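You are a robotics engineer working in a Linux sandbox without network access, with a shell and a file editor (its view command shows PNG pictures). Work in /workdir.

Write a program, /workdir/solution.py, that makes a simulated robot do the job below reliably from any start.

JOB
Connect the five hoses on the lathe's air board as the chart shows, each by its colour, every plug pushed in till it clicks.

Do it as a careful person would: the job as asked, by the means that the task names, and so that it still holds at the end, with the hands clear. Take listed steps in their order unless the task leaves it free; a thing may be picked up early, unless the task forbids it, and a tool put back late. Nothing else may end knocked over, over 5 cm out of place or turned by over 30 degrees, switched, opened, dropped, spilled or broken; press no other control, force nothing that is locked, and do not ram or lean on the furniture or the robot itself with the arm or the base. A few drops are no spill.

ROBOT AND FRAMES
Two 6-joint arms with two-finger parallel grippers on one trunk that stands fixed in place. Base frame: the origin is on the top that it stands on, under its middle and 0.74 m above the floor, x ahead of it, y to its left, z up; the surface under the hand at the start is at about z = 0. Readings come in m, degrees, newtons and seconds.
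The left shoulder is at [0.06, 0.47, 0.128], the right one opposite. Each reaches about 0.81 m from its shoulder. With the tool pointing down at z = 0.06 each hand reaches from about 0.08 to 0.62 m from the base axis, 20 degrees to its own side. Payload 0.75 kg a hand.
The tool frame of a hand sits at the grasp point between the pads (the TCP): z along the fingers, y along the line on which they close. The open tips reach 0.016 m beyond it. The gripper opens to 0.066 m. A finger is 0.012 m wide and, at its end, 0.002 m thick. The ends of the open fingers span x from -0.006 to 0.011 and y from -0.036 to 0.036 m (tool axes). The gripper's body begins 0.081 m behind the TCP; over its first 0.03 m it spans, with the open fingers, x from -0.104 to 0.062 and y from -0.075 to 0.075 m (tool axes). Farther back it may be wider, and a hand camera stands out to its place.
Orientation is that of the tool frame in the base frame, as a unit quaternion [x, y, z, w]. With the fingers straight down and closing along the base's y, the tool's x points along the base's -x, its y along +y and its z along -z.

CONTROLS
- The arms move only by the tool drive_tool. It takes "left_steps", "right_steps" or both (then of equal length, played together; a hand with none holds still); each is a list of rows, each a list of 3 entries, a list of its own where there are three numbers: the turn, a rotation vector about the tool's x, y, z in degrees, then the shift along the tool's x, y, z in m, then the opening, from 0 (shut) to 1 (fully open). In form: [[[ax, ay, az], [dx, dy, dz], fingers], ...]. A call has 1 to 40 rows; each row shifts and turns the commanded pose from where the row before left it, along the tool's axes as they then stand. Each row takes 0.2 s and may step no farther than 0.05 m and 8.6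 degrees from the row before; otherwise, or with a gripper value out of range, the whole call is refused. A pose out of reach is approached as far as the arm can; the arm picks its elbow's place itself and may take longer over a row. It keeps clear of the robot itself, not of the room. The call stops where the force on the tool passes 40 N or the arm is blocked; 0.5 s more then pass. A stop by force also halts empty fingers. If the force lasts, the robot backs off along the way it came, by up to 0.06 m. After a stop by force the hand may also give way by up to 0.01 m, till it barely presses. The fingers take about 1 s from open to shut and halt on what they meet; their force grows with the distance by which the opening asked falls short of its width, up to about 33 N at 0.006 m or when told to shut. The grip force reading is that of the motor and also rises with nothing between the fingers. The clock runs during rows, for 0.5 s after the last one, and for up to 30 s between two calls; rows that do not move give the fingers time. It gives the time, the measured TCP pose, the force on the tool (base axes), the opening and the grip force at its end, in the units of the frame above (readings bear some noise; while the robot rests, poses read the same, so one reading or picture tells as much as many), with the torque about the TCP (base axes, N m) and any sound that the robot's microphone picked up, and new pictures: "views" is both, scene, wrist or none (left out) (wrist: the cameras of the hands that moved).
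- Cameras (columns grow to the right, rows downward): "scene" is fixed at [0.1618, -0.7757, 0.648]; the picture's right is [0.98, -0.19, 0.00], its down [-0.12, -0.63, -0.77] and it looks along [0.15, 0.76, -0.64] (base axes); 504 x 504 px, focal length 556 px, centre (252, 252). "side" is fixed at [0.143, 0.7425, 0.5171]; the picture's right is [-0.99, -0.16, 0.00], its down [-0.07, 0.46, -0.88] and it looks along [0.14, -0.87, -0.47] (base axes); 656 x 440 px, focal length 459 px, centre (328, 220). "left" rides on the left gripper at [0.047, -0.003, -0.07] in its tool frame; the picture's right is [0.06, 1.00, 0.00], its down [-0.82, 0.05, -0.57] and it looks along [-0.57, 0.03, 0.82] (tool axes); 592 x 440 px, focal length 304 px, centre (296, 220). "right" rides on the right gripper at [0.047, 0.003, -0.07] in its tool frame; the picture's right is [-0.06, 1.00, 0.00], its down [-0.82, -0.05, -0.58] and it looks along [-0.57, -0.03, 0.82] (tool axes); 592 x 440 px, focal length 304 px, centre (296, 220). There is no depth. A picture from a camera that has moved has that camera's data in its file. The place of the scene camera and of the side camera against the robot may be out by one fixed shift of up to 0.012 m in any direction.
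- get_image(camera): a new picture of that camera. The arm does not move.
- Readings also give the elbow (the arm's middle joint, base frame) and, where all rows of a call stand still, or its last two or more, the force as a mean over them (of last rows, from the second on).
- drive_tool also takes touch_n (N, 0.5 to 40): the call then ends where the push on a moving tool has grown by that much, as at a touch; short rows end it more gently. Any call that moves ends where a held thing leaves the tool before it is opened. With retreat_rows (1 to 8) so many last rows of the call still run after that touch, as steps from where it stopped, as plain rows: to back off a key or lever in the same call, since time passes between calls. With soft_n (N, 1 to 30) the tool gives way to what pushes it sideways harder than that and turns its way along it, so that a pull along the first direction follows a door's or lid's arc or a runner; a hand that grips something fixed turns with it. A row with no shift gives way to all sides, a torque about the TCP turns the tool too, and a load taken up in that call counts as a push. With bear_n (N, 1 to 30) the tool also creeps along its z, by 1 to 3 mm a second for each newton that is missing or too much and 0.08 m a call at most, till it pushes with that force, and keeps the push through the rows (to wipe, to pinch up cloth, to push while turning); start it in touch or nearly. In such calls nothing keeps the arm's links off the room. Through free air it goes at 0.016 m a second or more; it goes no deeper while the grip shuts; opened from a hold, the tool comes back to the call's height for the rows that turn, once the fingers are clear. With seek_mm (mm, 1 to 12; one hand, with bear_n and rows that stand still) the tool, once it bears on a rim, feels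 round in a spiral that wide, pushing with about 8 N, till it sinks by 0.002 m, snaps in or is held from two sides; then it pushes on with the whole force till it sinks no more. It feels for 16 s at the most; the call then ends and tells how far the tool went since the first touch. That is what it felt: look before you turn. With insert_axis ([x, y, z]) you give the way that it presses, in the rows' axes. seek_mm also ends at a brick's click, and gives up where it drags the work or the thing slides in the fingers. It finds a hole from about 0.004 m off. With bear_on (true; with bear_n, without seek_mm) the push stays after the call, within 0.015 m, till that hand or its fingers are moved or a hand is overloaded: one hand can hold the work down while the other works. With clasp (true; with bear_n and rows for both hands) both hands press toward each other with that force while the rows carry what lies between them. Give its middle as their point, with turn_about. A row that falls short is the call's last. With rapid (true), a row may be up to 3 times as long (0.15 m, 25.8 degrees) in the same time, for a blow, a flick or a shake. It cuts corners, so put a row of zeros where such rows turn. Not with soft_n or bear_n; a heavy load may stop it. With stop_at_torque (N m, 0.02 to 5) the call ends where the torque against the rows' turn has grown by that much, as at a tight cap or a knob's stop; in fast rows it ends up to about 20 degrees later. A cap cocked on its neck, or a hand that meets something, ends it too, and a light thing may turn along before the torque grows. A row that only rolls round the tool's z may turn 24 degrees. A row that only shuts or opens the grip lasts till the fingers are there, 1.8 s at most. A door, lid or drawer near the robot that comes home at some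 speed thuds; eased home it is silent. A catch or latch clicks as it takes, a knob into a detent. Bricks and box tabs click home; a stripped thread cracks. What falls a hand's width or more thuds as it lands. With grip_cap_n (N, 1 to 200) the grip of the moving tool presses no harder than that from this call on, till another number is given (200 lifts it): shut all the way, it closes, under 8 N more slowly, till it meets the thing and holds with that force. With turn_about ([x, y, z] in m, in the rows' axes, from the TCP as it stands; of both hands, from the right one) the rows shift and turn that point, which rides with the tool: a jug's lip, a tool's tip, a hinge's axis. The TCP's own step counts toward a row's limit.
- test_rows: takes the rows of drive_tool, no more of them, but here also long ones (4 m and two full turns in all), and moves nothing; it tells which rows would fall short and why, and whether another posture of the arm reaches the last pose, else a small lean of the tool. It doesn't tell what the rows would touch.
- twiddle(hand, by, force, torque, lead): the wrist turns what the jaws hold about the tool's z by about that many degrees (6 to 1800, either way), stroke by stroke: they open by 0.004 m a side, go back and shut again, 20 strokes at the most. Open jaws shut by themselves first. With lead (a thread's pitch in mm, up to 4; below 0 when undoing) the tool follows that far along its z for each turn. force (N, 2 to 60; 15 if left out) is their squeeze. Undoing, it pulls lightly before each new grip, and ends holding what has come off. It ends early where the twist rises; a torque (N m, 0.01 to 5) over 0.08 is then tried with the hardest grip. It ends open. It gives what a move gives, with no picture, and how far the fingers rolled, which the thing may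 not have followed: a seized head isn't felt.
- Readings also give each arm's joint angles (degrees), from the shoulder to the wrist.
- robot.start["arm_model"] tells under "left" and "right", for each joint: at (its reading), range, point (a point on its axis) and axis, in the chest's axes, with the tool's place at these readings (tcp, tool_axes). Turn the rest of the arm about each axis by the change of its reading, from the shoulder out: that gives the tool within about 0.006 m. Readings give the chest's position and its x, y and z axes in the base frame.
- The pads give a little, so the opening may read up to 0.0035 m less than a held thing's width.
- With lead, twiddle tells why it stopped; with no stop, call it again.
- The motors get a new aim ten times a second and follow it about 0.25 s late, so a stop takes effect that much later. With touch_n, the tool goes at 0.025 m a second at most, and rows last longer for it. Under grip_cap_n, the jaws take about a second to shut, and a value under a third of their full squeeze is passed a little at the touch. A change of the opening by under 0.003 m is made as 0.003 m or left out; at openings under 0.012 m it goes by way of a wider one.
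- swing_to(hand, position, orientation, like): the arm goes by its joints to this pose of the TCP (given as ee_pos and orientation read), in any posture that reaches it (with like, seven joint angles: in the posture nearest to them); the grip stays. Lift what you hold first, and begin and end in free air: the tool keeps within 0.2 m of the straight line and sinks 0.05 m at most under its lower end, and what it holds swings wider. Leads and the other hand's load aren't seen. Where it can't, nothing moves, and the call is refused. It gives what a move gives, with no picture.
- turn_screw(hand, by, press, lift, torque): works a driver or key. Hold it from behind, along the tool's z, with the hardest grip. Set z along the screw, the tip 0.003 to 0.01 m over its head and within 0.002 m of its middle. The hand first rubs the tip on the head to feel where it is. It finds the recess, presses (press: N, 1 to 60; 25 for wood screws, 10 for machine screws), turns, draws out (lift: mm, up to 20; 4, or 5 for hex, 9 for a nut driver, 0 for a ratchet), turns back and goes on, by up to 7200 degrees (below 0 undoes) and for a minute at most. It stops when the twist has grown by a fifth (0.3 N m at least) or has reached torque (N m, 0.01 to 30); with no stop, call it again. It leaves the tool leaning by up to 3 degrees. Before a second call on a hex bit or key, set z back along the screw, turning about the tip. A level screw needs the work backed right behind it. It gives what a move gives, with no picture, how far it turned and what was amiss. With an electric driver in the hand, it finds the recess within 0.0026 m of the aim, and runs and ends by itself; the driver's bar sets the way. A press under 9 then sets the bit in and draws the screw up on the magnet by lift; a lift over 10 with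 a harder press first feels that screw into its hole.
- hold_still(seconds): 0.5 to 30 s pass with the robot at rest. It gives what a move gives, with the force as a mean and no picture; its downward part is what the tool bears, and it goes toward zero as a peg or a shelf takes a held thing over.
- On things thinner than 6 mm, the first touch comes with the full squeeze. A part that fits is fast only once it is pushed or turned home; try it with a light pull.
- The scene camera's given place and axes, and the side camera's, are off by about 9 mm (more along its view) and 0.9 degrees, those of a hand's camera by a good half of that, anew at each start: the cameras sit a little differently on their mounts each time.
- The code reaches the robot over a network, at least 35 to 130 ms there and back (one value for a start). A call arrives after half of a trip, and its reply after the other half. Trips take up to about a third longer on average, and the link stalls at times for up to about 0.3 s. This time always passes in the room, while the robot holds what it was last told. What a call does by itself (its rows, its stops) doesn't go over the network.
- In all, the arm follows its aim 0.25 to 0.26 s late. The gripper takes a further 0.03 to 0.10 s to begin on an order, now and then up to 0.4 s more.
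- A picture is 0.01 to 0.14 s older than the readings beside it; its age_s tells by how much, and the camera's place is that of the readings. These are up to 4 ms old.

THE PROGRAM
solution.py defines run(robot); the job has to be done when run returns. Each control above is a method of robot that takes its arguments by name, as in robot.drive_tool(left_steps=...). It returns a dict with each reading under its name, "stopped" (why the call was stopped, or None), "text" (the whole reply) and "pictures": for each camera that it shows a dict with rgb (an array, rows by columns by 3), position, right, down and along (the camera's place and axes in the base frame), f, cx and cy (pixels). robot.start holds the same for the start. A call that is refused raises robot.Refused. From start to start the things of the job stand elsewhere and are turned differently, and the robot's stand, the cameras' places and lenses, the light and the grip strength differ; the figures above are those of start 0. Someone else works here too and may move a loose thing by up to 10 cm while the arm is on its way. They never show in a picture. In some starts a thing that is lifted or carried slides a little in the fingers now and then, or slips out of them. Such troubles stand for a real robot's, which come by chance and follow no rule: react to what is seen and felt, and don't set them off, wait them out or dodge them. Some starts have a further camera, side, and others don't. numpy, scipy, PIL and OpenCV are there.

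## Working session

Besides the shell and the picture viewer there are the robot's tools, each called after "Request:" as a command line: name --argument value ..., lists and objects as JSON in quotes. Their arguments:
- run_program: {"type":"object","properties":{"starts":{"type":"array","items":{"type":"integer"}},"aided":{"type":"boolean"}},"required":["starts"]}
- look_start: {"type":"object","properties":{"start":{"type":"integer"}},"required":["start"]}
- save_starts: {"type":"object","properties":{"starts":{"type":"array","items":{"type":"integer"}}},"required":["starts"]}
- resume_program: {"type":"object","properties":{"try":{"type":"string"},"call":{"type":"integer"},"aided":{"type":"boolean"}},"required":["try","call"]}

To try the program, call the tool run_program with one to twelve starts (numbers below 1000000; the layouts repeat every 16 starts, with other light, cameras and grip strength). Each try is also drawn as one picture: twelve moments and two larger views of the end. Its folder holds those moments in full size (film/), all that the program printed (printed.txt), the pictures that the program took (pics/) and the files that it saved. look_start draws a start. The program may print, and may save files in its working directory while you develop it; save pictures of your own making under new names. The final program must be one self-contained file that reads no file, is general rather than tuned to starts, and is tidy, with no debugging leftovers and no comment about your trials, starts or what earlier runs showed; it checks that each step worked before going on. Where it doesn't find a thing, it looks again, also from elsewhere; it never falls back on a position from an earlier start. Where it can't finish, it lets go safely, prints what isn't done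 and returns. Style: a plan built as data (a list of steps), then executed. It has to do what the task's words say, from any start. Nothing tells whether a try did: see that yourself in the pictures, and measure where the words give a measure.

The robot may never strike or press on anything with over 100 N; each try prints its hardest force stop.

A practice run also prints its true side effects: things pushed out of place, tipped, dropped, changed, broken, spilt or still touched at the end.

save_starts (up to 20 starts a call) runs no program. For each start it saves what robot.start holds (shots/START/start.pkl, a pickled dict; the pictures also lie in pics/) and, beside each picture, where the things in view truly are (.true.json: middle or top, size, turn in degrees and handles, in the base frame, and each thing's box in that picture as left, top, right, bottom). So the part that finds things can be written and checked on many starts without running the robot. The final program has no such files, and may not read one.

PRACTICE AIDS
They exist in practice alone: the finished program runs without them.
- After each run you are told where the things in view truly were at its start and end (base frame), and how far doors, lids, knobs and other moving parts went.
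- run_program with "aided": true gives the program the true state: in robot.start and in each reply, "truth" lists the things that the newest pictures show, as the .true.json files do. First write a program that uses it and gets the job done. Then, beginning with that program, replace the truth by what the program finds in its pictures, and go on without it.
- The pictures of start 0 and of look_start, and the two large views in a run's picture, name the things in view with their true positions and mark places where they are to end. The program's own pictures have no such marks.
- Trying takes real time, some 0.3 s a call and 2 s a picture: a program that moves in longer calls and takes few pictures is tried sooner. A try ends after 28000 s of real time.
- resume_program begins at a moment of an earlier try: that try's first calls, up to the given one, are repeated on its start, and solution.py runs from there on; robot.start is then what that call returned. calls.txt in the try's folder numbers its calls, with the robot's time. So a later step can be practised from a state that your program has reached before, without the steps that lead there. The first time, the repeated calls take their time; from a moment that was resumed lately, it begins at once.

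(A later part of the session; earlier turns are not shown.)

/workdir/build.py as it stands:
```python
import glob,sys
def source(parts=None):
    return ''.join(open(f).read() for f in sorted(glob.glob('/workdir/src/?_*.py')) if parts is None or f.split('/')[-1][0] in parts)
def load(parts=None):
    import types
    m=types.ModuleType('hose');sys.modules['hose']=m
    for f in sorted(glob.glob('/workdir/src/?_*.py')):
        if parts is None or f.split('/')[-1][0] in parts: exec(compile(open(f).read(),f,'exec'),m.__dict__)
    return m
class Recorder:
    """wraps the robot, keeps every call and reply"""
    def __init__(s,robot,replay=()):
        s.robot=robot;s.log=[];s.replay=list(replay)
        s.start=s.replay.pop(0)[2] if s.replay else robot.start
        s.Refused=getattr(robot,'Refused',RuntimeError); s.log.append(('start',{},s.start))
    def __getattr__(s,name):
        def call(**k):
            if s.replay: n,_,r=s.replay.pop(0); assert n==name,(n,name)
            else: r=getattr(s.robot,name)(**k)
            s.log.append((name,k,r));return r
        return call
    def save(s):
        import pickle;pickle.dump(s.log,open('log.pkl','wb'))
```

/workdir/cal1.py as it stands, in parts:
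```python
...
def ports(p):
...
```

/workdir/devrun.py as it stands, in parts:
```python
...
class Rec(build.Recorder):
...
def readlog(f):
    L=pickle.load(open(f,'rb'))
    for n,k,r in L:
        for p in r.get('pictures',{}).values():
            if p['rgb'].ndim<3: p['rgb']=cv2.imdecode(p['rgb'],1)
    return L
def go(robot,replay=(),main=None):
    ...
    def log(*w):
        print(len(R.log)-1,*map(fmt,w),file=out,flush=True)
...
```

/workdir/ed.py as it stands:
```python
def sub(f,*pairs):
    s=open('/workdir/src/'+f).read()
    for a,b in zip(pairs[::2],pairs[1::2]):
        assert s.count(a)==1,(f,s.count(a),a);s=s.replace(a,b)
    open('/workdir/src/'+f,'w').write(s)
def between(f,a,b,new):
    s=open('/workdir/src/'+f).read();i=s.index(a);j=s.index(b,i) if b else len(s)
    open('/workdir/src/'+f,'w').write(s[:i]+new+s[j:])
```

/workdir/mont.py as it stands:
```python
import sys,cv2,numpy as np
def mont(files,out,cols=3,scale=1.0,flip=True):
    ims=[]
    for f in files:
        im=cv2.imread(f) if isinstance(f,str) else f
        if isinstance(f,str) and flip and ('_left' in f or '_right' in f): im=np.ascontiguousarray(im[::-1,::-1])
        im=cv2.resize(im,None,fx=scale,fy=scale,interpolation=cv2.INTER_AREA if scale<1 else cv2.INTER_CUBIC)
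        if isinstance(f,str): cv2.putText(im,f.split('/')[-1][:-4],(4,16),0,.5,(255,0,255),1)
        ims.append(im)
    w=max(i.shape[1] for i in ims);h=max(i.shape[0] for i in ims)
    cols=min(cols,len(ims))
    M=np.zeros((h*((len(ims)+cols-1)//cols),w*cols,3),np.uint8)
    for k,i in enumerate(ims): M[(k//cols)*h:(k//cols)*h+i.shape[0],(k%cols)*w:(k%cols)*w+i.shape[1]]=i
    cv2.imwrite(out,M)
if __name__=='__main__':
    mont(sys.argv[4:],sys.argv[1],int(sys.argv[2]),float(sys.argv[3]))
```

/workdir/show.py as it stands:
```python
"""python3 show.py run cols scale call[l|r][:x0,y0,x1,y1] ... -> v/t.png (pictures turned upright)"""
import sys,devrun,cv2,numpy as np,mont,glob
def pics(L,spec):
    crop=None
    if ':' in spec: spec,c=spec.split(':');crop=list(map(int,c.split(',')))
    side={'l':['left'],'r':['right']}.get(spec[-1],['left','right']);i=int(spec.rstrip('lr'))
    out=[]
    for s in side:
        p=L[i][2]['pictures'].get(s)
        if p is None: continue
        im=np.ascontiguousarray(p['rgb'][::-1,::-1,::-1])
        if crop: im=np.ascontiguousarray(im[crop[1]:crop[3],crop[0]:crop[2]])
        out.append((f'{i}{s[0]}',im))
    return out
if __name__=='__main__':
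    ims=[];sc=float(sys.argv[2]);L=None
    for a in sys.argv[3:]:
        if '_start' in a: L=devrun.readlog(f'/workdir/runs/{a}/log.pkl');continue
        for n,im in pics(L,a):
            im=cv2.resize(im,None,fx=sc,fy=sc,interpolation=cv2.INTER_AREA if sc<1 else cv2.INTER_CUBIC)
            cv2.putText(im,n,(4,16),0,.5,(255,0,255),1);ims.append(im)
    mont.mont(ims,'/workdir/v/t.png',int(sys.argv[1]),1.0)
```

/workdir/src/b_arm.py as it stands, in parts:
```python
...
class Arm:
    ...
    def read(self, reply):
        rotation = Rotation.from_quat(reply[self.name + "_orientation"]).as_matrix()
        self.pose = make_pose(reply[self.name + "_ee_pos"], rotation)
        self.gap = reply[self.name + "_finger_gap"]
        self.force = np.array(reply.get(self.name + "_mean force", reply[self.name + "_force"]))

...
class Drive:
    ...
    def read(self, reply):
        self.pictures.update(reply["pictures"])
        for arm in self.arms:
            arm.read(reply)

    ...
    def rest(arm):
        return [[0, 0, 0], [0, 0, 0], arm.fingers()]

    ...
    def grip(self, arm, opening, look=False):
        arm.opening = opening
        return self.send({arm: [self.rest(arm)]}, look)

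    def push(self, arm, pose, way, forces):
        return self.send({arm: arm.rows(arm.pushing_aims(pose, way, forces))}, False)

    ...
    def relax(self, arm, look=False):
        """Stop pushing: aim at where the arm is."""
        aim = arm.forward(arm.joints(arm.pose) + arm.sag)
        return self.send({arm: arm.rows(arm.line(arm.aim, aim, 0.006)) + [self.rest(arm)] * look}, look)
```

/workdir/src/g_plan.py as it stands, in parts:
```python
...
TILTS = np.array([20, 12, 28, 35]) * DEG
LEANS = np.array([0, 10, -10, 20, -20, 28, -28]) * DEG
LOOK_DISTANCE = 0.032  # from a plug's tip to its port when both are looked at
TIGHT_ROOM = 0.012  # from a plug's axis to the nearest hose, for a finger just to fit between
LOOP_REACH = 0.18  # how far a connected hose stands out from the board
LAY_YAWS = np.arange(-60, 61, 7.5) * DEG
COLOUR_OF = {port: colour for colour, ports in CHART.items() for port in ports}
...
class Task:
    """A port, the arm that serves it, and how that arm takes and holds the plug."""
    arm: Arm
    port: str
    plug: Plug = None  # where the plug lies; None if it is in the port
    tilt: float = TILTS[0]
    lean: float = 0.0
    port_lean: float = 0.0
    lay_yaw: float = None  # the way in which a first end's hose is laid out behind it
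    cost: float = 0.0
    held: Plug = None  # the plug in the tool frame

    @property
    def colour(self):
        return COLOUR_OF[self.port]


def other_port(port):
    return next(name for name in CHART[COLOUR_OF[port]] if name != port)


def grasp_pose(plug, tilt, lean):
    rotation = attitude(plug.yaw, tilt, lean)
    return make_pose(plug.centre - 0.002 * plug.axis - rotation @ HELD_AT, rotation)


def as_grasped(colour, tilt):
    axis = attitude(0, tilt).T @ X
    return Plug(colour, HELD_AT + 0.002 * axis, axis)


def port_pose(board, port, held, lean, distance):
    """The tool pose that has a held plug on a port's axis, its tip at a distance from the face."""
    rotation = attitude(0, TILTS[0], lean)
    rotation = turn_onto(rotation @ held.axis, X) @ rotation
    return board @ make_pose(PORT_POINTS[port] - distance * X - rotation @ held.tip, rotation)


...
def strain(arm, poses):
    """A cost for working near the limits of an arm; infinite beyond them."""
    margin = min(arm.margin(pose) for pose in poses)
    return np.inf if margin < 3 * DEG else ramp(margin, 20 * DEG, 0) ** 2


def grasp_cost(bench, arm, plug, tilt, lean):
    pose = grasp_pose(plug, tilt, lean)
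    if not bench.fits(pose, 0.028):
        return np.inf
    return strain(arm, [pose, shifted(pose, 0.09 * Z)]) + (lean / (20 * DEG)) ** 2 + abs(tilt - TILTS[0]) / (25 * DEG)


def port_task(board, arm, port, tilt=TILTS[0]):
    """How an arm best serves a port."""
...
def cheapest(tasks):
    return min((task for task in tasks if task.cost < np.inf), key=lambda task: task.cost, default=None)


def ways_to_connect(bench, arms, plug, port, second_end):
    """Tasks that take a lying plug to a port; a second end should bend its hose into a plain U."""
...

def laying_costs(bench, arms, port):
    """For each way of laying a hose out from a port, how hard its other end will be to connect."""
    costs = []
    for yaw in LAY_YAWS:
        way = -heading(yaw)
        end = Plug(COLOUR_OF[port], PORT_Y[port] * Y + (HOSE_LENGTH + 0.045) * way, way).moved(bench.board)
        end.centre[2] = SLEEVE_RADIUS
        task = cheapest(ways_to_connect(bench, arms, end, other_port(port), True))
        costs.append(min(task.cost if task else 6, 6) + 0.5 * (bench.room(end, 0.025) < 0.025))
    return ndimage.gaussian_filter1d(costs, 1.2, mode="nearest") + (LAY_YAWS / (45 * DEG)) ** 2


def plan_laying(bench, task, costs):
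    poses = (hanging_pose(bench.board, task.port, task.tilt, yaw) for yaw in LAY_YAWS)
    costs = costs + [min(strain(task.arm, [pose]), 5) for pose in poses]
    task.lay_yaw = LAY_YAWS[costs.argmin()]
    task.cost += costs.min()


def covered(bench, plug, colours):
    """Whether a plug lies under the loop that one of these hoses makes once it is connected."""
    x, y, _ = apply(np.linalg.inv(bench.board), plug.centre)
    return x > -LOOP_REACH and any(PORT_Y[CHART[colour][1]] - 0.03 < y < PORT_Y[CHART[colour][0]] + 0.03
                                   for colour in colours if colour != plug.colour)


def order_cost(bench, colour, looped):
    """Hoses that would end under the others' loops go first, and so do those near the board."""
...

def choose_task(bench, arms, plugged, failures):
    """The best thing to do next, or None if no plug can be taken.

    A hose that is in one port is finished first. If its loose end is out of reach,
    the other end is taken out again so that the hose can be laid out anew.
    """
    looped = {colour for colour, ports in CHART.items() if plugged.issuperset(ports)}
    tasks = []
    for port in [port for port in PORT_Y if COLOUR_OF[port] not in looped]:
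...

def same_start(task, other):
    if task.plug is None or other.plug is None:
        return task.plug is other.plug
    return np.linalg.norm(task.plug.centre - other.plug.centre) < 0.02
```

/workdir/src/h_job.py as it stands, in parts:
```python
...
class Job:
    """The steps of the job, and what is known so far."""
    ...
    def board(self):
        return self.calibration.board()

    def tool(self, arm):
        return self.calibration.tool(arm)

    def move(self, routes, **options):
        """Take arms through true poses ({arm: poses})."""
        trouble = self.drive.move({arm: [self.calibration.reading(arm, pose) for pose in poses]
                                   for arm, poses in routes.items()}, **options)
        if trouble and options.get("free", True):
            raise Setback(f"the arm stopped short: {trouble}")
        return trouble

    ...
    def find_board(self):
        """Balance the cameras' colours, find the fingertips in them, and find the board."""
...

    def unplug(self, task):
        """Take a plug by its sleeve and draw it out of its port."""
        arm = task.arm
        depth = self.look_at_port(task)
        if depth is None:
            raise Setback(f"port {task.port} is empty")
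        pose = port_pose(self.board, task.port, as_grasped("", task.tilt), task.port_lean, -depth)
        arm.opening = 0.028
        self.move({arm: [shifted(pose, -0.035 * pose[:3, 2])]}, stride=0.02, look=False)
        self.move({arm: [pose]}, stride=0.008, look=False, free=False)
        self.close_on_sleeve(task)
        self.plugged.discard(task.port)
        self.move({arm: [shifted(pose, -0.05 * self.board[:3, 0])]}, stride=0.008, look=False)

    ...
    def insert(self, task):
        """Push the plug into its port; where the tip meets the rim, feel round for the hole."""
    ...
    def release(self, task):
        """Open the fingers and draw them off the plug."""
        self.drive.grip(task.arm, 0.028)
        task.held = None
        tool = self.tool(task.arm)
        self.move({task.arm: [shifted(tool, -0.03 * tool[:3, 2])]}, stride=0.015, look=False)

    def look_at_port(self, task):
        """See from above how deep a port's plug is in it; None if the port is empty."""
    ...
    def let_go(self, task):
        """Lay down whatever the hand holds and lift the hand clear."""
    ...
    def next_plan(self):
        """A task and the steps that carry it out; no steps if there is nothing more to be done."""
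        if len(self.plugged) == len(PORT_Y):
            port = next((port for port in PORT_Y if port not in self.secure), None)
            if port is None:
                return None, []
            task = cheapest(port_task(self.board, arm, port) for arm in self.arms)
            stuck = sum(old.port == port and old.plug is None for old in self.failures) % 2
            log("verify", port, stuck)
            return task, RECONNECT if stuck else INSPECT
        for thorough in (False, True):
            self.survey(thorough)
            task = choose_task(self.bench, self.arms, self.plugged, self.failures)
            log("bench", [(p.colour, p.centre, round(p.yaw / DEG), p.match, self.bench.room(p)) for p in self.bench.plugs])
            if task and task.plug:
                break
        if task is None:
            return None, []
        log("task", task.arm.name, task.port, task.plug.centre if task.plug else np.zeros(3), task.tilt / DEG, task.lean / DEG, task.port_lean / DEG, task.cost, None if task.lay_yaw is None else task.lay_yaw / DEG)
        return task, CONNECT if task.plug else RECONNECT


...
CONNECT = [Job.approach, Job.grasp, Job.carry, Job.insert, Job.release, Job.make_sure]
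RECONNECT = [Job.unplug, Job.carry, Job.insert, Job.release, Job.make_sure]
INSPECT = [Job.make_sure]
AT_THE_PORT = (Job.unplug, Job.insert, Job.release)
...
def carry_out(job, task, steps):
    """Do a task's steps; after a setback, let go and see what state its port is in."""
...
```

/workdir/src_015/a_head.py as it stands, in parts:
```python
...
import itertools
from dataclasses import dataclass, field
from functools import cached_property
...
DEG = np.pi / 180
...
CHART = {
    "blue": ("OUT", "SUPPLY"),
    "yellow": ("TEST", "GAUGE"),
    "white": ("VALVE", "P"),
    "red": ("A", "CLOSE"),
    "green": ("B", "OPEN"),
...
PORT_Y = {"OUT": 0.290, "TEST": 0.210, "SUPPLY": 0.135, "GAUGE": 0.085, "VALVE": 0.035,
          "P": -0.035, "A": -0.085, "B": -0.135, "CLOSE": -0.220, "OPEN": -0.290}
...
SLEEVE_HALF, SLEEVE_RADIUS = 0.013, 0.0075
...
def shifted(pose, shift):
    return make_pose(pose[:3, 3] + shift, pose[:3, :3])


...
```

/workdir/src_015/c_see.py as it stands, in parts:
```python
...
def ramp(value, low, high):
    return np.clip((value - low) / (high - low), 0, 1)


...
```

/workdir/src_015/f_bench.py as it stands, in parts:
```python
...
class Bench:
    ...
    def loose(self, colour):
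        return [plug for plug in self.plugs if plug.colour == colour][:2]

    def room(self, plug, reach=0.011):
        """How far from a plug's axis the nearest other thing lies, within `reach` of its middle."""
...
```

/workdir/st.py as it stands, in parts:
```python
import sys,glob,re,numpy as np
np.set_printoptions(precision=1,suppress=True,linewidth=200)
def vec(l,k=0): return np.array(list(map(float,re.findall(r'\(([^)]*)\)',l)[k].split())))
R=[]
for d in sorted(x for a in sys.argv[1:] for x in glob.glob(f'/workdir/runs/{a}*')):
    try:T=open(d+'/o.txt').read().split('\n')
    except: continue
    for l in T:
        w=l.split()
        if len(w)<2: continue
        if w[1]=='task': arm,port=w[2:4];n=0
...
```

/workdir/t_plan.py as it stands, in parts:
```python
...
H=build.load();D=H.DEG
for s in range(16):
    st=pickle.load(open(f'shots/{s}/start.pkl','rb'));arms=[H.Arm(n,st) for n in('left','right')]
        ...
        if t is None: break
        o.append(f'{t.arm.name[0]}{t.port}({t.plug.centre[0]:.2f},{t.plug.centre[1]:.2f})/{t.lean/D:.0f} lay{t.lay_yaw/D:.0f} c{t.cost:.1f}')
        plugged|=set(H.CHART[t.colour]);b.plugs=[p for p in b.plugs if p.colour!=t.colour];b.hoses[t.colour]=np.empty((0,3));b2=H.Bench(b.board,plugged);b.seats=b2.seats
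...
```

```bash
cd /workdir && python3 - <<'EOF'
from ed import *
sub('g_plan.py','''    cost: float = 0.0
    held''','''    only_shift: bool = False  # the plug is just moved to where it can be taken properly
    cost: float = 0.0
    held''','''def laying_costs(''','''def ways_to_shift(bench, arms, plug, port):
    """Tasks that take a plug in whatever way there is room for, to lay it down in the open."""
    for arm, tilt, lean in itertools.product(arms, SHIFT_TILTS, SHIFT_LEANS):
        cost = 2 + grasp_cost(bench, arm, plug, tilt, lean) - 0.7 * abs(tilt - TILTS[0]) / (25 * DEG)
        yield Task(arm, port, plug, tilt, lean, only_shift=True, cost=cost)


def laying_costs(''','''LOOK_DISTANCE =''','''SHIFT_TILTS = np.array([0, -15, -30, 15, 40]) * DEG
SHIFT_LEANS = np.r_[LEANS, 35 * DEG, -35 * DEG]
LOOK_DISTANCE =''','''TIGHT_ROOM = 0.012  # from a plug's axis to the nearest hose, for a finger just to fit between
''','')
between('g_plan.py','def choose_task(','def same_start','''def lying_cost(bench, plug, looped):
    """A cost for a plug that is hard to get at or was not seen well."""
    return 2 * ramp(bench.room(plug), 0.02, 0.008) + (bench.room(plug, 0.035) < SLEEVE_RADIUS) \\
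        + 3 * ramp(plug.match, 0.58, GOOD_MATCH) + 3 * covered(bench, plug, looped)


def tasks_for(bench, arms, port, plugged, looped):
    """All ways to get on with a port whose hose is not yet in both its ports.

    A hose that is in one port is finished first. If its loose end is out of reach,
    the other end is taken out again so that the hose can be laid out anew.
    """
    second_end = other_port(port) in plugged
    tasks = []
    if port in plugged:
        tasks = [replace(task, cost=task.cost - 3) for task in (port_task(bench.board, arm, port) for arm in arms)]
    else:
        for plug in bench.loose(COLOUR_OF[port]):
            ways = list(ways_to_connect(bench, arms, plug, port, second_end))
            if not second_end and not cheapest(ways):
                ways = ways_to_shift(bench, arms, plug, port)
            cost = lying_cost(bench, plug, looped) + (-10 if second_end else order_cost(bench, plug.colour, looped))
            tasks += [replace(task, cost=task.cost + cost) for task in ways]
    tasks = [task for task in tasks if task.cost < np.inf]
    if tasks and not second_end:
        costs = laying_costs(bench, arms, port)
        for task in tasks:
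            plan_laying(bench, task, costs)
    return tasks


def choose_task(bench, arms, plugged, failures):
    """The best thing to do next, or None if no plug can be taken."""
    looped = {colour for colour, ports in CHART.items() if plugged.issuperset(ports)}
    tasks = [task for port in PORT_Y if COLOUR_OF[port] not in looped
             for task in tasks_for(bench, arms, port, plugged, looped)]
    for task, failure in itertools.product(tasks, failures):
        task.cost += 3 * (task.colour == failure.colour and same_start(task, failure))
    return cheapest(tasks)


''')
sub('g_plan.py','''    costs = costs + [min(strain(task.arm, [pose]), 5) for pose in poses]
''','''    if not task.only_shift:
        costs = costs + [min(strain(task.arm, [pose]), 5) for pose in poses]
''')
sub('a_head.py','from dataclasses import dataclass, field','from dataclasses import dataclass, replace')
sub('h_job.py','''    def unplug(self, task):''','''    def set_aside(self, task):
        """Draw the plug towards the open middle of the bench and lay it down there."""
        self.secure.clear()
        plug = task.plug
        shift = np.array([self.board[0, 3] - 0.15, np.clip(plug.centre[1], -0.33, 0.3), SLEEVE_RADIUS]) - plug.centre
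        there = replace(plug, centre=plug.centre + shift * min(1, 0.11 / np.linalg.norm(shift)))
        down = grasp_pose(there, task.tilt, task.lean / 2)
        route = [shifted(self.tool(task.arm), 0.015 * Z), shifted(down, 0.025 * Z), shifted(down, 0.005 * Z)]
        self.move({task.arm: route}, stride=0.015, look=False)
        self.let_go(task)

    def unplug(self, task):''','''        return task, CONNECT if task.plug else RECONNECT''','''        return task, SHIFT if task.only_shift else CONNECT if task.plug else RECONNECT''',
'''INSPECT = ''','''SHIFT = [Job.approach, Job.grasp, Job.set_aside]
INSPECT = ''','''None if task.lay_yaw is None else task.lay_yaw / DEG)''','''None if task.lay_yaw is None else task.lay_yaw / DEG, 'shift' * task.only_shift)''')
EOF
sed -i "s/o.append(f'{t.arm.name\[0\]}{t.port}(/o.append('*'*t.only_shift+f'{t.arm.name[0]}{t.port}(/" t_plan.py; sed -i 's/for s in range(16):/for s in (2,7,8,10,13,14,15):/' t_plan.py; python3 t_plan.py
```

```text
2 rCLOSE(0.20,-0.02)/0 lay-15 c-3.3 | rP(0.29,0.09)/-28 lay22 c-1.0 | lTEST(0.23,0.32)/0 lay-7 c0.8 | rOPEN(0.24,-0.11)/-10 lay-22 c3.6 | lOUT(0.04,0.30)/-10 lay7 c2.6 10s
7 rCLOSE(0.36,-0.45)/10 lay-15 c-0.3 | lOUT(0.32,0.40)/0 lay7 c0.3 | lTEST(0.40,0.38)/0 lay0 c-0.4 | rP(0.31,-0.01)/0 lay7 c0.8 | rOPEN(0.27,-0.44)/0 lay-22 c0.6 11s
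8 rP(0.29,-0.24)/0 lay7 c-3.6 | lTEST(0.39,0.33)/-20 lay0 c0.6 | rOPEN(0.29,-0.13)/0 lay-22 c-0.3 | lOUT(0.23,0.02)/0 lay7 c2.2 | rCLOSE(0.21,-0.06)/0 lay-15 c2.3 10s
10 *rP(0.39,-0.27)/28 lay7 c0.1 | rOPEN(0.19,-0.42)/0 lay-22 c1.1 | lTEST(0.20,0.24)/0 lay0 c2.2 | rCLOSE(0.22,-0.00)/0 lay-15 c2.3 | lOUT(0.15,0.25)/0 lay7 c2.4 10s
13 rP(0.34,-0.15)/0 lay7 c-2.8 | lOUT(0.34,0.38)/0 lay7 c1.3 | rCLOSE(0.21,-0.38)/0 lay-15 c1.8 | *rOPEN(0.40,-0.40)/20 lay-22 c2.8 | lTEST(0.29,0.29)/0 lay0 c2.2 10s
14 rP(0.36,0.13)/-20 lay7 c-2.0 | rOPEN(0.34,-0.45)/0 lay-22 c0.5 | *lTEST(0.41,0.31)/0 lay-15 c1.4 | rCLOSE(0.24,-0.10)/0 lay-7 c2.3 | lOUT(0.18,-0.10)/0 lay0 c2.6 10s
15 rCLOSE(0.34,-0.33)/10 lay-7 c-3.9 | lVALVE(0.34,0.17)/0 lay-15 c-3.2 | rOPEN(0.33,-0.41)/0 lay-22 c0.3 | lTEST(0.21,0.29)/0 lay0 c2.2 | lOUT(0.13,-0.10)/0 lay7 c2.2 10s
```

```bash
cd /workdir && cat > solution.py <<'EOF'
import sys; sys.path.insert(0,'/workdir')
import devrun
def run(robot): devrun.go(robot)
EOF
cat > rep.py <<'EOF'
"""summary of runs: python3 rep.py 015"""
import sys,glob,re,os
for d in sorted(x for a in sys.argv[1:] for x in glob.glob(f'/workdir/runs/{a}*')):
    if not os.path.exists(d+'/o.txt'): continue
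    T=open(d+'/o.txt').read().split('\n');o=[];ver=False
    for l in T:
        w=l.split()
        if len(w)<2: continue
        if w[1]=='task': ver=False;o.append(f'|{w[0]}:'+'*'*('shift' in l)+'U'*('(0.0 0.0 0.0)' in l)+f'{w[2][0]}{w[3]}'+(f'/{float(w[8]):.0f}' if float(w[8]) else '')+' ')
        elif w[1]=='in': o.append('i')
        elif w[1]=='wiggled': o.append('w')
        elif w[1]=='pushed': o.append('P')
        elif w[1]=='depth': o.append(' %.1f'%(float(w[3])*1000)+'?'*(float(w[4])<.42))
        elif w[1]=='SETBACK': o.append(' !'+' '.join(w[2:])[:75]+' ')
        elif w[1] in('STOP',): o.append('S')
        elif w[1]=='verify': o.append((f'|{w[0]}:V' if not ver else '')+(' STUCK '+w[2] if w[3]=='1' else ''));ver=True
        elif w[1] in('left',): o.append('|'+l[:70]+' ')
        elif not w[0].isdigit(): o.append('\n'+l)
    print(d.split('/')[-1],''.join(o))
EOF
```

```text
(no output)
```

Request:
run_program --starts '[0,2,10,14]' --aided true

```text
start 0: the program ran to its end; ended at 486 s after 233 calls; force stops 0; side effects: none; picture: runs/017_start0/film.png
truly, at the start (base frame, m): blue hose middle [0.181, 0.119, 0.004]; blue hose plug middle [0.181, 0.29, 0.007], turned -127.0 degrees; blue hose plug middle [0.181, -0.052, 0.007], turned -114.0 degrees; yellow hose middle [0.293, 0.143, 0.004]; yellow hose plug middle [0.313, 0.312, 0.007], turned -128.0 degrees; yellow hose plug middle [0.273, -0.027, 0.007], turned -132.0 degrees; white hose middle [0.345, -0.07, 0.004]; white hose plug middle [0.306, 0.096, 0.007], turned -110.0 degrees; white hose plug middle [0.385, -0.237, 0.007], turned -108.0 degrees; red hose middle [0.179, -0.213, 0.004]; red hose plug middle [0.139, -0.047, 0.007], turned -115.0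 degrees; red hose plug middle [0.219, -0.379, 0.007], turned -105.0 degrees; green hose middle [0.263, -0.239, 0.004]; green hose plug middle [0.233, -0.07, 0.007], turned -114.0 degrees; green hose plug middle [0.293, -0.407, 0.007], turned -112.0 degrees; hose chart middle [0.644, -0.06, 0.193], turned -90.0 degrees
truly, at the end (base frame, m): blue hose middle [0.329, 0.156, 0.041]; blue hose plug middle [0.415, 0.075, 0.047], turned 39.0 degrees; blue hose plug middle [0.414, 0.231, 0.046], turned -83.0 degrees; yellow hose middle [0.326, 0.091, 0.038]; yellow hose plug middle [0.414, 0.15, 0.046], turned 74.0 degrees; yellow hose plug middle [0.415, 0.025, 0.046], turned 105.0 degrees; white hose middle [0.323, -0.056, 0.036]; white hose plug middle [0.415, -0.024, 0.046], turned -79.0 degrees; white hose plug middle [0.413, -0.096, 0.045], turned -84.0 degrees; red hose middle [0.327, -0.21, 0.038]; red hose plug middle [0.414, -0.145, 0.047], turned 82.0 degrees; red hose plug middle [0.414, -0.28, 0.046], turned 79.0 degrees; green hose middle [0.329, -0.269, 0.041]; green hose plug middle [0.415, -0.195, 0.047], turned 80.0 degrees; green hose plug middle [0.415, -0.35, 0.046], turned 125.0 degrees; black filter knob middle [0.1, 0.71, 0.159], turned -90.0 degrees

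start 2: the program ran to its end; ended at 1532 s after 603 calls; force stops 4, the hardest at 47 N; side effects: none; picture: runs/017_start2/film.png
truly, at the start (base frame, m): blue hose middle [0.063, 0.131, 0.004]; blue hose plug middle [0.045, 0.301, 0.007], turned -121.0 degrees; blue hose plug middle [0.081, -0.039, 0.007], turned -108.0 degrees; yellow hose middle [0.239, 0.151, 0.004]; yellow hose plug middle [0.228, 0.321, 0.007], turned -116.0 degrees; yellow hose plug middle [0.251, -0.02, 0.007], turned -120.0 degrees; white hose middle [0.272, -0.077, 0.004]; white hose plug middle [0.289, 0.093, 0.007], turned -134.0 degrees; white hose plug middle [0.254, -0.247, 0.007], turned -132.0 degrees; red hose middle [0.198, -0.186, 0.004]; red hose plug middle [0.201, -0.016, 0.007], turned -132.0 degrees; red hose plug middle [0.203, -0.357, 0.007], turned -161.0 degrees; green hose middle [0.204, -0.279, 0.007]; green hose plug middle [0.245, -0.114, 0.008], turned 68.0 degrees; green hose plug middle [0.185, -0.449, 0.007], turned -116.0 degrees; hose chart middle [0.544, -0.06, 0.193], turned -90.0 degrees
truly, at the end (base frame, m): blue hose middle [0.062, 0.131, 0.004]; blue hose plug middle [0.045, 0.301, 0.008], turned -139.0 degrees; blue hose plug middle [0.08, -0.039, 0.008], turned -10.0 degrees; yellow hose middle [0.229, 0.09, 0.038]; yellow hose plug middle [0.316, 0.15, 0.046], turned 97.0 degrees; yellow hose plug middle [0.32, 0.025, 0.046], turned -98.0 degrees; white hose middle [0.246, -0.023, 0.04]; white hose plug middle [0.315, -0.025, 0.046], turned -89.0 degrees; white hose plug middle [0.314, -0.094, 0.046], turned -96.0 degrees; red hose middle [0.228, -0.21, 0.033]; red hose plug middle [0.315, -0.28, 0.045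], turned -159.0 degrees; red hose plug middle [0.315, -0.145, 0.045], turned 42.0 degrees; green hose middle [0.149, -0.329, 0.028]; green hose plug middle [0.316, -0.35, 0.046], turned -93.0 degrees; green hose plug middle [-0.016, -0.29, 0.007], turned 73.0 degrees; g clamp middle [0.55, 0.4, 0.013], turned -105.0 degrees

start 10: the program ran to its end; ended at 509 s after 237 calls; force stops 0; side effects: none; picture: runs/017_start10/film.png
truly, at the start (base frame, m): blue hose middle [0.132, 0.081, 0.004]; blue hose plug middle [0.153, 0.25, 0.007], turned -134.0 degrees; blue hose plug middle [0.11, -0.089, 0.007], turned -121.0 degrees; yellow hose middle [0.197, 0.072, 0.005]; yellow hose plug middle [0.204, 0.243, 0.007], turned -3.0 degrees; yellow hose plug middle [0.198, -0.099, 0.008], turned 171.0 degrees; white hose middle [0.397, -0.098, 0.004]; white hose plug middle [0.4, 0.073, 0.007], turned -125.0 degrees; white hose plug middle [0.394, -0.269, 0.007], turned -123.0 degrees; red hose middle [0.168, -0.165, 0.004]; red hose plug middle [0.217, -0.001, 0.008], turned -23.0 degrees; red hose plug middle [0.123, -0.33, 0.007], turned 165.0 degrees; green hose middle [0.244, -0.259, 0.004]; green hose plug middle [0.3, -0.098, 0.007], turned -143.0 degrees; green hose plug middle [0.188, -0.421, 0.007], turned -141.0 degrees; g clamp middle [0.65, 0.4, 0.013], turned -105.0 degrees
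truly, at the end (base frame, m): blue hose middle [0.33, 0.156, 0.041]; blue hose plug middle [0.416, 0.23, 0.046], turned 38.0 degrees; blue hose plug middle [0.414, 0.075, 0.047], turned -158.0 degrees; yellow hose middle [0.326, 0.092, 0.038]; yellow hose plug middle [0.414, 0.151, 0.046], turned -95.0 degrees; yellow hose plug middle [0.414, 0.025, 0.046], turned -93.0 degrees; white hose middle [0.322, -0.057, 0.038]; white hose plug middle [0.414, -0.024, 0.046], turned 136.0 degrees; white hose plug middle [0.414, -0.096, 0.046], turned 109.0 degrees; red hose middle [0.327, -0.209, 0.038]; red hose plug middle [0.415, -0.28, 0.046], turned 94.0 degrees; red hose plug middle [0.414, -0.145, 0.046], turned 105.0 degrees; green hose middle [0.329, -0.269, 0.042]; green hose plug middle [0.415, -0.35, 0.046], turned -70.0 degrees; green hose plug middle [0.415, -0.195, 0.047], turned 169.0 degrees; run capacitor middle [0.45, -0.735, 0.044], turned -90.0 degrees

start 14: the program ran to its end; ended at 983 s after 467 calls; force stops 1, the hardest at 40 N; side effects: none; picture: runs/017_start14/film.png
truly, at the start (base frame, m): blue hose middle [0.127, 0.06, 0.004]; blue hose plug middle [0.069, 0.221, 0.007], turned -107.0 degrees; blue hose plug middle [0.184, -0.101, 0.007], turned -95.0 degrees; yellow hose middle [0.397, 0.142, 0.005]; yellow hose plug middle [0.407, 0.312, 0.007], turned 174.0 degrees; yellow hose plug middle [0.396, -0.029, 0.007], turned 2.0 degrees; white hose middle [0.376, -0.039, 0.004]; white hose plug middle [0.364, 0.131, 0.007], turned -125.0 degrees; white hose plug middle [0.391, -0.209, 0.007], turned -74.0 degrees; red hose middle [0.243, -0.274, 0.004]; red hose plug middle [0.242, -0.103, 0.007],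 turned -129.0 degrees; red hose plug middle [0.244, -0.445, 0.007], turned -119.0 degrees; green hose middle [0.375, -0.279, 0.01]; green hose plug middle [0.42, -0.115, 0.008], turned -14.0 degrees; green hose plug middle [0.335, -0.445, 0.007], turned 166.0 degrees; hose chart middle [0.644, -0.06, 0.193], turned -90.0 degrees
truly, at the end (base frame, m): blue hose middle [0.275, 0.217, 0.019]; blue hose plug middle [0.239, 0.118, 0.008], turned -113.0 degrees; blue hose plug middle [0.419, 0.231, 0.046], turned -91.0 degrees; yellow hose middle [0.328, 0.092, 0.04]; yellow hose plug middle [0.419, 0.15, 0.046], turned 75.0 degrees; yellow hose plug middle [0.414, 0.025, 0.047], turned 102.0 degrees; white hose middle [0.323, -0.054, 0.037]; white hose plug middle [0.414, -0.095, 0.045], turned -97.0 degrees; white hose plug middle [0.414, -0.024, 0.047], turned -100.0 degrees; red hose middle [0.327, -0.21, 0.043]; red hose plug middle [0.415, -0.28, 0.046], turned 5.0 degrees; red hose plug middle [0.415, -0.145, 0.047], turned -162.0 degrees; green hose middle [0.333, -0.272, 0.039]; green hose plug middle [0.416, -0.195, 0.046], turned -90.0 degrees; green hose plug middle [0.419, -0.35, 0.046], turned -90.0 degrees; black filter knob middle [0.1, 0.71, 0.159], turned -90.0 degrees
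```

```bash
cd /workdir; python3 rep.py 017; python3 st.py 017
```

```text
017_start0 |8:rP/20 iP 7.0|29:rVALVE SiP !the white plug has slipped  7.9? 6.0? 6.0?|50:rVALVE iP 7.8|68:lTEST iP 7.7|89:lGAUGE iP 7.4|109:lOUT iP 7.7|127:lSUPPLY iP 8.1|148:rCLOSE iP 7.3|168:rA iP 7.6|186:rOPEN iP 7.4|205:rB iP 7.8|221:V 7.1 7.3 8.1 7.1 7.9 6.3 7.7 6.9 7.2|233 left [] 
017_start10 |8:*rP/28 |18:rP iP 7.9|37:rVALVE iP 7.0|56:rOPEN  !the arm stopped short: right hand out of reach, approached as far as the ar |63:lTEST iP 7.2|85:lGAUGE iP 6.9|103:lOUT iP 8.9|124:lSUPPLY iP 7.6|145:rCLOSE iP 7.5|166:rA iP 7.8|184:rOPEN  !the arm stopped short: right hand out of reach, approached as far as the ar |191:rOPEN iP 7.8|210:rB iP 8.3|225:V 8.8 6.9 7.7 6.8 6.5 7.6 7.7 6.9 7.4|237 left [] 
017_start14 |8:rOPEN iwP 10.7|28:rB iP 8.8|46:rP/-20 iP 7.4|65:rVALVE iP 7.8|83:*lTEST |93:lTEST iwP 11.3|117:lGAUGE iP 7.2|135:rCLOSE iP 7.9|155:rA iP 7.9|174:lOUT iwP !port OUT is empty |199:lOUT  !port OUT cannot be seen |219:lOUT  !port OUT cannot be seen |238:lOUT  !port OUT cannot be seen |257:lOUT  !port OUT cannot be seen |276:lOUT  !port OUT cannot be seen |295:lOUT  !port OUT cannot be seen |314:lOUT  !port OUT cannot be seen |333:lOUT  !port OUT cannot be seen |352:lOUT  !port OUT cannot be seen |371:lOUT  !port OUT cannot be seen |390:lOUT  !port OUT cannot be seen |409:lOUT  !port OUT cannot be seen |428:lOUT  !port OUT cannot be seen |447:lOUT  !port OUT cannot be seen |466:lOUT |467 left [GAUGE VALVE CLOSE SUPPLY P OPEN TEST OUT A B] 
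017_start2 |8:rCLOSE iP 8.8|33:UrCLOSE  8.5iP 8.6|53:rA  !the fingers did not close on the red sleeve |62:rA  !the fingers did not close on the red sleeve |71:rA  !the fingers did not close on the red sleeve |87:UrCLOSE  8.3iP 7.5|108:rA iP 8.5|127:rP/-28  !the fingers did not close on the white sleeve |136:rOPEN iP 9.8|157:rB/28  !the arm stopped short: right hand out of reach, approached as far as the ar |164:rB/28  !the arm stopped short: right hand out of reach, approached as far as the ar |178:UrOPEN  9.6iwP 11.0|200:rB  !the fingers did not close on the green sleeve |209:rB  !the fingers did not close on the green sleeve |218:rB  !the fingers did not close on the green sleeve |235:UrOPEN  10.9 !the arm stopped short: stopped in row 6 (right hand): the force on the tool  7.9? 10.6? 6.9?|250:rP/10 iP 8.3|275:UrP  8.3iP 8.6|302:UrP  8.6iP 7.8|330:UrP  7.6iP 8.4|360:UrP  8.3iwP 7.0|392:UrP  6.8iP 7.9|423:UrP  8.1iP 9.7|450:UrP  9.9 !the arm stopped short: stopped in row 5 (right hand): the force on the tool  6.6|463:rVALVE iP 8.0|484:lTEST iP 9.5|503:lGAUGE/20  !the yellow plug is no longer where it was seen |509:lGAUGE/10  !the yellow plug is no longer where it was seen |515:lGAUGE/10  !the yellow plug is no longer where it was seen |528:UlTEST  9.5iP 8.0|548:lGAUGE iwP 13.1|568:rOPEN iP 8.6|586:rB  !the fingers did not close on the green sleeve |602:UrOPEN |603 left [P SUPPLY GAUGE CLOSE B VALVE TEST OUT A] 
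left 1 14 near [-3.1  0.   0.8]+-[0.8 0.5 0.8] in [3.4 0.  1.4]+-[2.8 0.4 0.7] seen [ 7.8 -0.   1.7]+-[1.9 0.4 1.3]
right 1 33 near [-3.5 -0.1  0.8]+-[0.7 0.5 0.7] in [ 3.9 -0.1  1.8]+-[2.1 0.3 0.7] seen [7.1 0.2 1.7]+-[1.1 0.3 0.7]
first try 1.0 47
```

```bash
cd /workdir && grep -E "^[0-9]+ (in|wiggled|pushed|seen|depth)" runs/017_start14/o.txt | head -14 | cut -c1-120; grep -E "^(19[0-9]) " runs/017_start14/o.txt | grep -v bench | cut -c1-120; python3 show.py 3 1.0 017_start14 193l 194l 195l; python3 mont.py v/u.png 1 2.0 start0/pics/000_scene.png
```

```text
18 in (-3.3 -0.1 0.4) (-37.2 -6.7 1.9)
20 wiggled (3.0 0.2 2.7) (-18.2 -4.3 -1.0)
21 pushed (8.8 0.2 2.3) (-24.8 -0.8 0.4)
22 seen (9.8 0.1 3.3)
25 depth OPEN 0.0107 0.60 0.82 (0.0 -0.1 1.6)
38 in (3.8 0.1 2.2) (-15.2 -1.2 -1.0)
39 pushed (7.3 0.3 1.8) (-32.4 -9.5 -0.4)
40 seen (8.1 0.2 1.3)
43 depth B 0.0088 0.67 0.96 (0.0 0.2 0.1)
57 in (3.8 -0.0 2.2) (-18.4 -6.2 -2.8)
58 pushed (7.5 0.3 2.3) (-28.5 -9.8 -0.4)
59 seen (6.5 0.3 1.6)
62 depth P 0.0074 0.72 0.97 (0.0 -0.2 -0.1)
75 in (4.5 0.1 2.2) (-15.4 -2.1 -2.4)
194 SETBACK port OUT is empty
199 task left OUT (89.6 257.6 7.6) 20.00 0.0000 0.0000 2.32 15.00 
```

View /workdir/v/u.png

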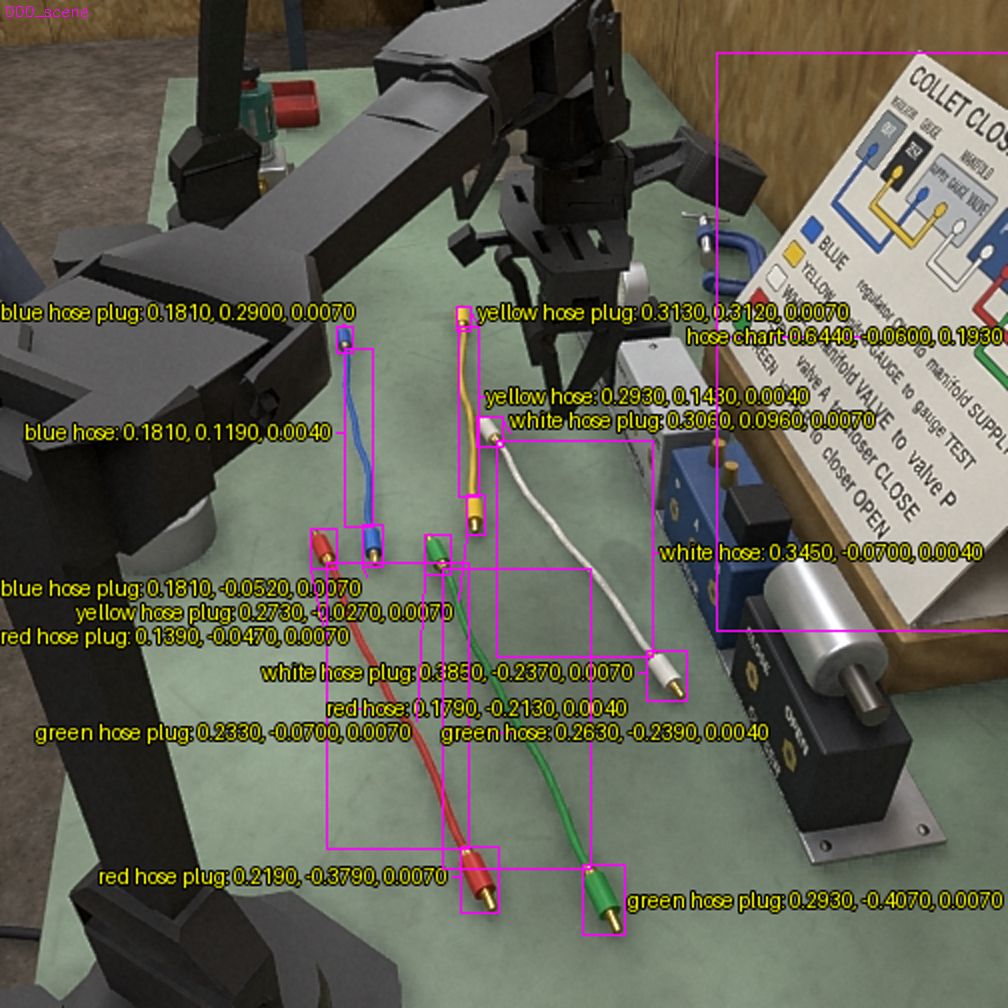

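View /workdir/v/t.png

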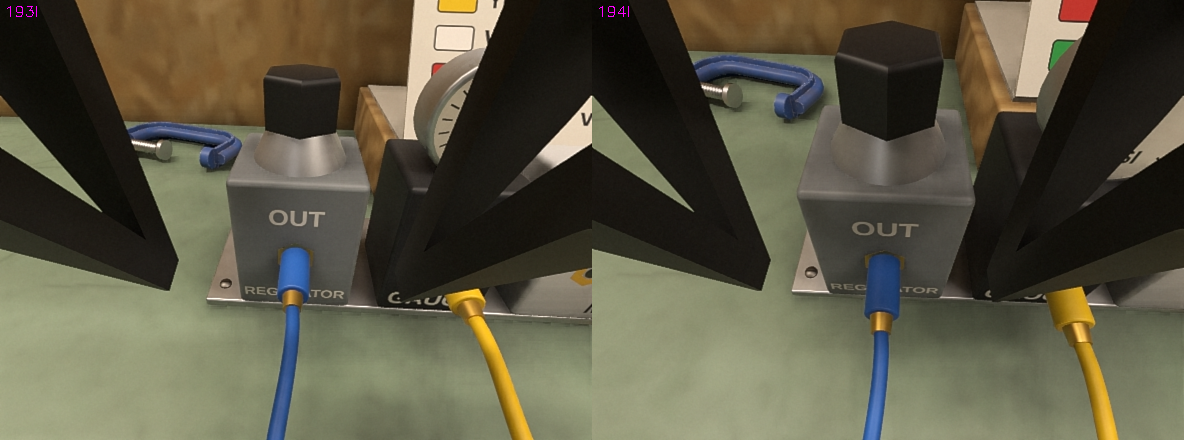

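```bash
cd /workdir && cat > exp4.py <<'EOF'
import numpy as np,cv2
class Done(Exception): pass
def main(H,R):
    job=H.Job(R);job.find_board()
    while len(job.plugged)<10:
        task,steps=job.next_plan();H.carry_out(job,task,steps)
    H.log('replayed',len(R.replay))
    def truth(task):
        d=job.look_at_port(task);y=job.calibration.port(task.port)[1]
        H.log('TRUTH',task.port,[t['centre'] for t in R.log[-1][2]['truth'] if t['name']==task.colour+' hose plug' and abs(t['centre'][1]-y)<.02]);return d or .01
    for port in ('OUT','TEST','OPEN','P'):
        task=H.cheapest(H.port_task(job.board,arm,port) for arm in job.arms);arm=task.arm
        depth=truth(task)
        held=H.as_grasped('',task.tilt);held.centre=held.centre+.019*held.axis-.004*H.Z
        behind=H.port_pose(job.board,port,held,task.port_lean,.003-depth);arm.opening=.026
        job.move({arm:[H.shifted(behind,-.03*behind[:3,2])]},stride=.02,look=False)
        job.move({arm:[behind]},stride=.008,look=False,free=False);job.drive.grip(arm,.0095)
        if port in('OUT','OPEN'):
            for f in (5,10,15,20,25,30,34,38):
                job.push(arm,H.port_pose(job.board,port,held,task.port_lean,-.012),[f,f])
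                H.log('f',f,job.tool(arm)[:3,3],arm.force,arm.gap)
        else:
            r=R.drive_tool(**{arm.name+'_steps':[job.drive.rest(arm)]*15},bear_n=28,insert_axis=held.axis.tolist(),**({'seek_mm':2} if port=='P' else {}))
            job.drive.read(r);arm.aim=arm.pose;H.log('bear',job.tool(arm)[:3,3],arm.force,r['stopped'],[l for l in r['text'].split('\n') if 'went' in l or 'sound' in l or 'click' in l])
        job.drive.relax(arm);job.release(task);truth(task)
EOF
cat > solution.py <<'EOF'
import sys;sys.path.insert(0,'/workdir')
import devrun,exp4
def run(robot): devrun.go(robot,devrun.readlog('/workdir/runs/017_start0/log.pkl')[:222],exp4.main)
EOF
```

```text
(no output)
```

Request:
resume_program --try "017_start0" --call 221 --aided true

```text
start 0: the program ran to its end; ended at 574 s after 54 calls; force stops 2, the hardest at 40 N; side effects: none; picture: runs/018_start0/film.png
truly, at the start (base frame, m): blue hose middle [0.181, 0.119, 0.004]; blue hose plug middle [0.181, 0.29, 0.007], turned -127.0 degrees; blue hose plug middle [0.181, -0.052, 0.007], turned -114.0 degrees; yellow hose middle [0.293, 0.143, 0.004]; yellow hose plug middle [0.313, 0.312, 0.007], turned -128.0 degrees; yellow hose plug middle [0.273, -0.027, 0.007], turned -132.0 degrees; white hose middle [0.345, -0.07, 0.004]; white hose plug middle [0.306, 0.096, 0.007], turned -110.0 degrees; white hose plug middle [0.385, -0.237, 0.007], turned -108.0 degrees; red hose middle [0.179, -0.213, 0.004]; red hose plug middle [0.139, -0.047, 0.007], turned -115.0 degrees; red hose plug middle [0.219, -0.379, 0.007], turned -105.0 degrees; green hose middle [0.263, -0.239, 0.004]; green hose plug middle [0.233, -0.07, 0.007], turned -114.0 degrees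; green hose plug middle [0.293, -0.407, 0.007], turned -112.0 degrees; hose chart middle [0.644, -0.06, 0.193], turned -90.0 degrees
truly, at the end (base frame, m): blue hose middle [0.332, 0.156, 0.041]; blue hose plug middle [0.415, 0.075, 0.047], turned 46.0 degrees; blue hose plug middle [0.42, 0.23, 0.046], turned -123.0 degrees; yellow hose middle [0.326, 0.09, 0.036]; yellow hose plug middle [0.414, 0.15, 0.045], turned 129.0 degrees; yellow hose plug middle [0.415, 0.025, 0.046], turned 99.0 degrees; white hose middle [0.324, -0.054, 0.035]; white hose plug middle [0.415, -0.024, 0.046], turned -87.0 degrees; white hose plug middle [0.415, -0.094, 0.045], turned -86.0 degrees; red hose middle [0.327, -0.21, 0.038]; red hose plug middle [0.414, -0.145, 0.046], turned 84.0 degrees; red hose plug middle [0.414, -0.28, 0.046], turned 77.0 degrees; green hose middle [0.331, -0.27, 0.042]; green hose plug middle [0.415, -0.195, 0.047], turned 83.0 degrees; green hose plug middle [0.42, -0.35, 0.047], turned 150.0 degrees; hose chart middle [0.644, -0.06, 0.193], turned -90.0 degrees
```

```bash
cd /workdir && sed -n '/replayed/,$p' runs/018_start0/o.txt | cut -c1-200
```

```text
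221 replayed 0
223 depth OUT 0.0072 0.70 0.96 (0.0 -0.1 0.6)
223 TRUTH OUT [[0.41 0.23 0.0460]]
227 f 5 (386.4 226.8 53.6) (-13.0 7.3 0.1) 0.0095
228 f 10 (386.6 226.7 53.6) (-16.8 7.4 -0.1) 0.0095
229 f 15 (386.7 226.7 53.6) (-20.4 6.8 -0.9) 0.0095
230 f 20 (387.2 226.7 54.2) (-24.4 7.3 0.6) 0.0095
231 f 25 (387.9 227.0 54.2) (-27.6 7.9 -1.8) 0.0095
232 f 30 (391.1 228.2 55.1) (-26.0 4.3 -1.9) 0.0097
233 f 34 (391.7 228.1 55.9) (-30.8 6.1 -4.7) 0.0097
234 f 38 (391.8 227.9 55.7) (-34.0 5.4 -4.6) 0.0097
240 TRUTH OUT [[0.42 0.23 0.0460]]
241 depth TEST 0.0073 0.65 0.96 (0.0 0.1 0.4)
241 TRUTH TEST [[0.41 0.15 0.0460]]
245 bear (386.6 144.6 51.9) (-13.5 9.8 3.2) stopped in row 6 (left hand): the force on the tool passed its limit at 40 N (the readings are from after the stop); the commanded pose is now the measured 
249 depth TEST 0.0065 0.65 0.96 (0.0 0.0 0.6)
249 TRUTH TEST [[0.41 0.15 0.0450]]
251 depth OPEN 0.0069 0.69 0.96 (0.0 -0.1 0.3)
251 TRUTH OPEN [[0.41 -0.35 0.0460]]
255 f 5 (385.4 -352.1 53.8) (-13.4 -4.7 -1.6) 0.0100
256 f 10 (385.8 -352.1 53.4) (-15.5 -4.0 0.7) 0.0100
257 f 15 (386.3 -352.4 53.3) (-19.8 -4.9 0.2) 0.0103
258 f 20 (386.8 -352.5 53.5) (-25.8 -6.4 -2.4) 0.0103
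259 f 25 (387.4 -352.8 54.0) (-27.1 -3.8 -0.5) 0.0103
260 f 30 (389.4 -352.6 55.0) (-29.8 -5.3 -3.6) 0.0103
261 f 34 (389.9 -352.9 55.1) (-33.1 -3.8 -5.6) 0.0103
262 f 38 (390.6 -352.7 55.2) (-35.8 -5.9 -6.4) 0.0103
266 depth OPEN 0.0113 0.61 0.80 (0.0 -0.2 1.8)
266 TRUTH OPEN [[0.42 -0.35 0.0470]]
267 depth P 0.0058 0.70 0.98 (0.0 0.2 -0.4)
267 TRUTH P [[0.41 -0.0960 0.0450]]
271 bear (387.8 -96.7 51.6) (-17.6 -9.6 0.9) stopped in row 15 (right hand): the force on the tool passed its limit at 40 N (the readings are from after the stop); the commanded pose is now the measur
275 depth P 0.0075 0.74 0.98 (0.0 0.1 -0.3)
275 TRUTH P [[0.41 -0.0940 0.0450]]
```

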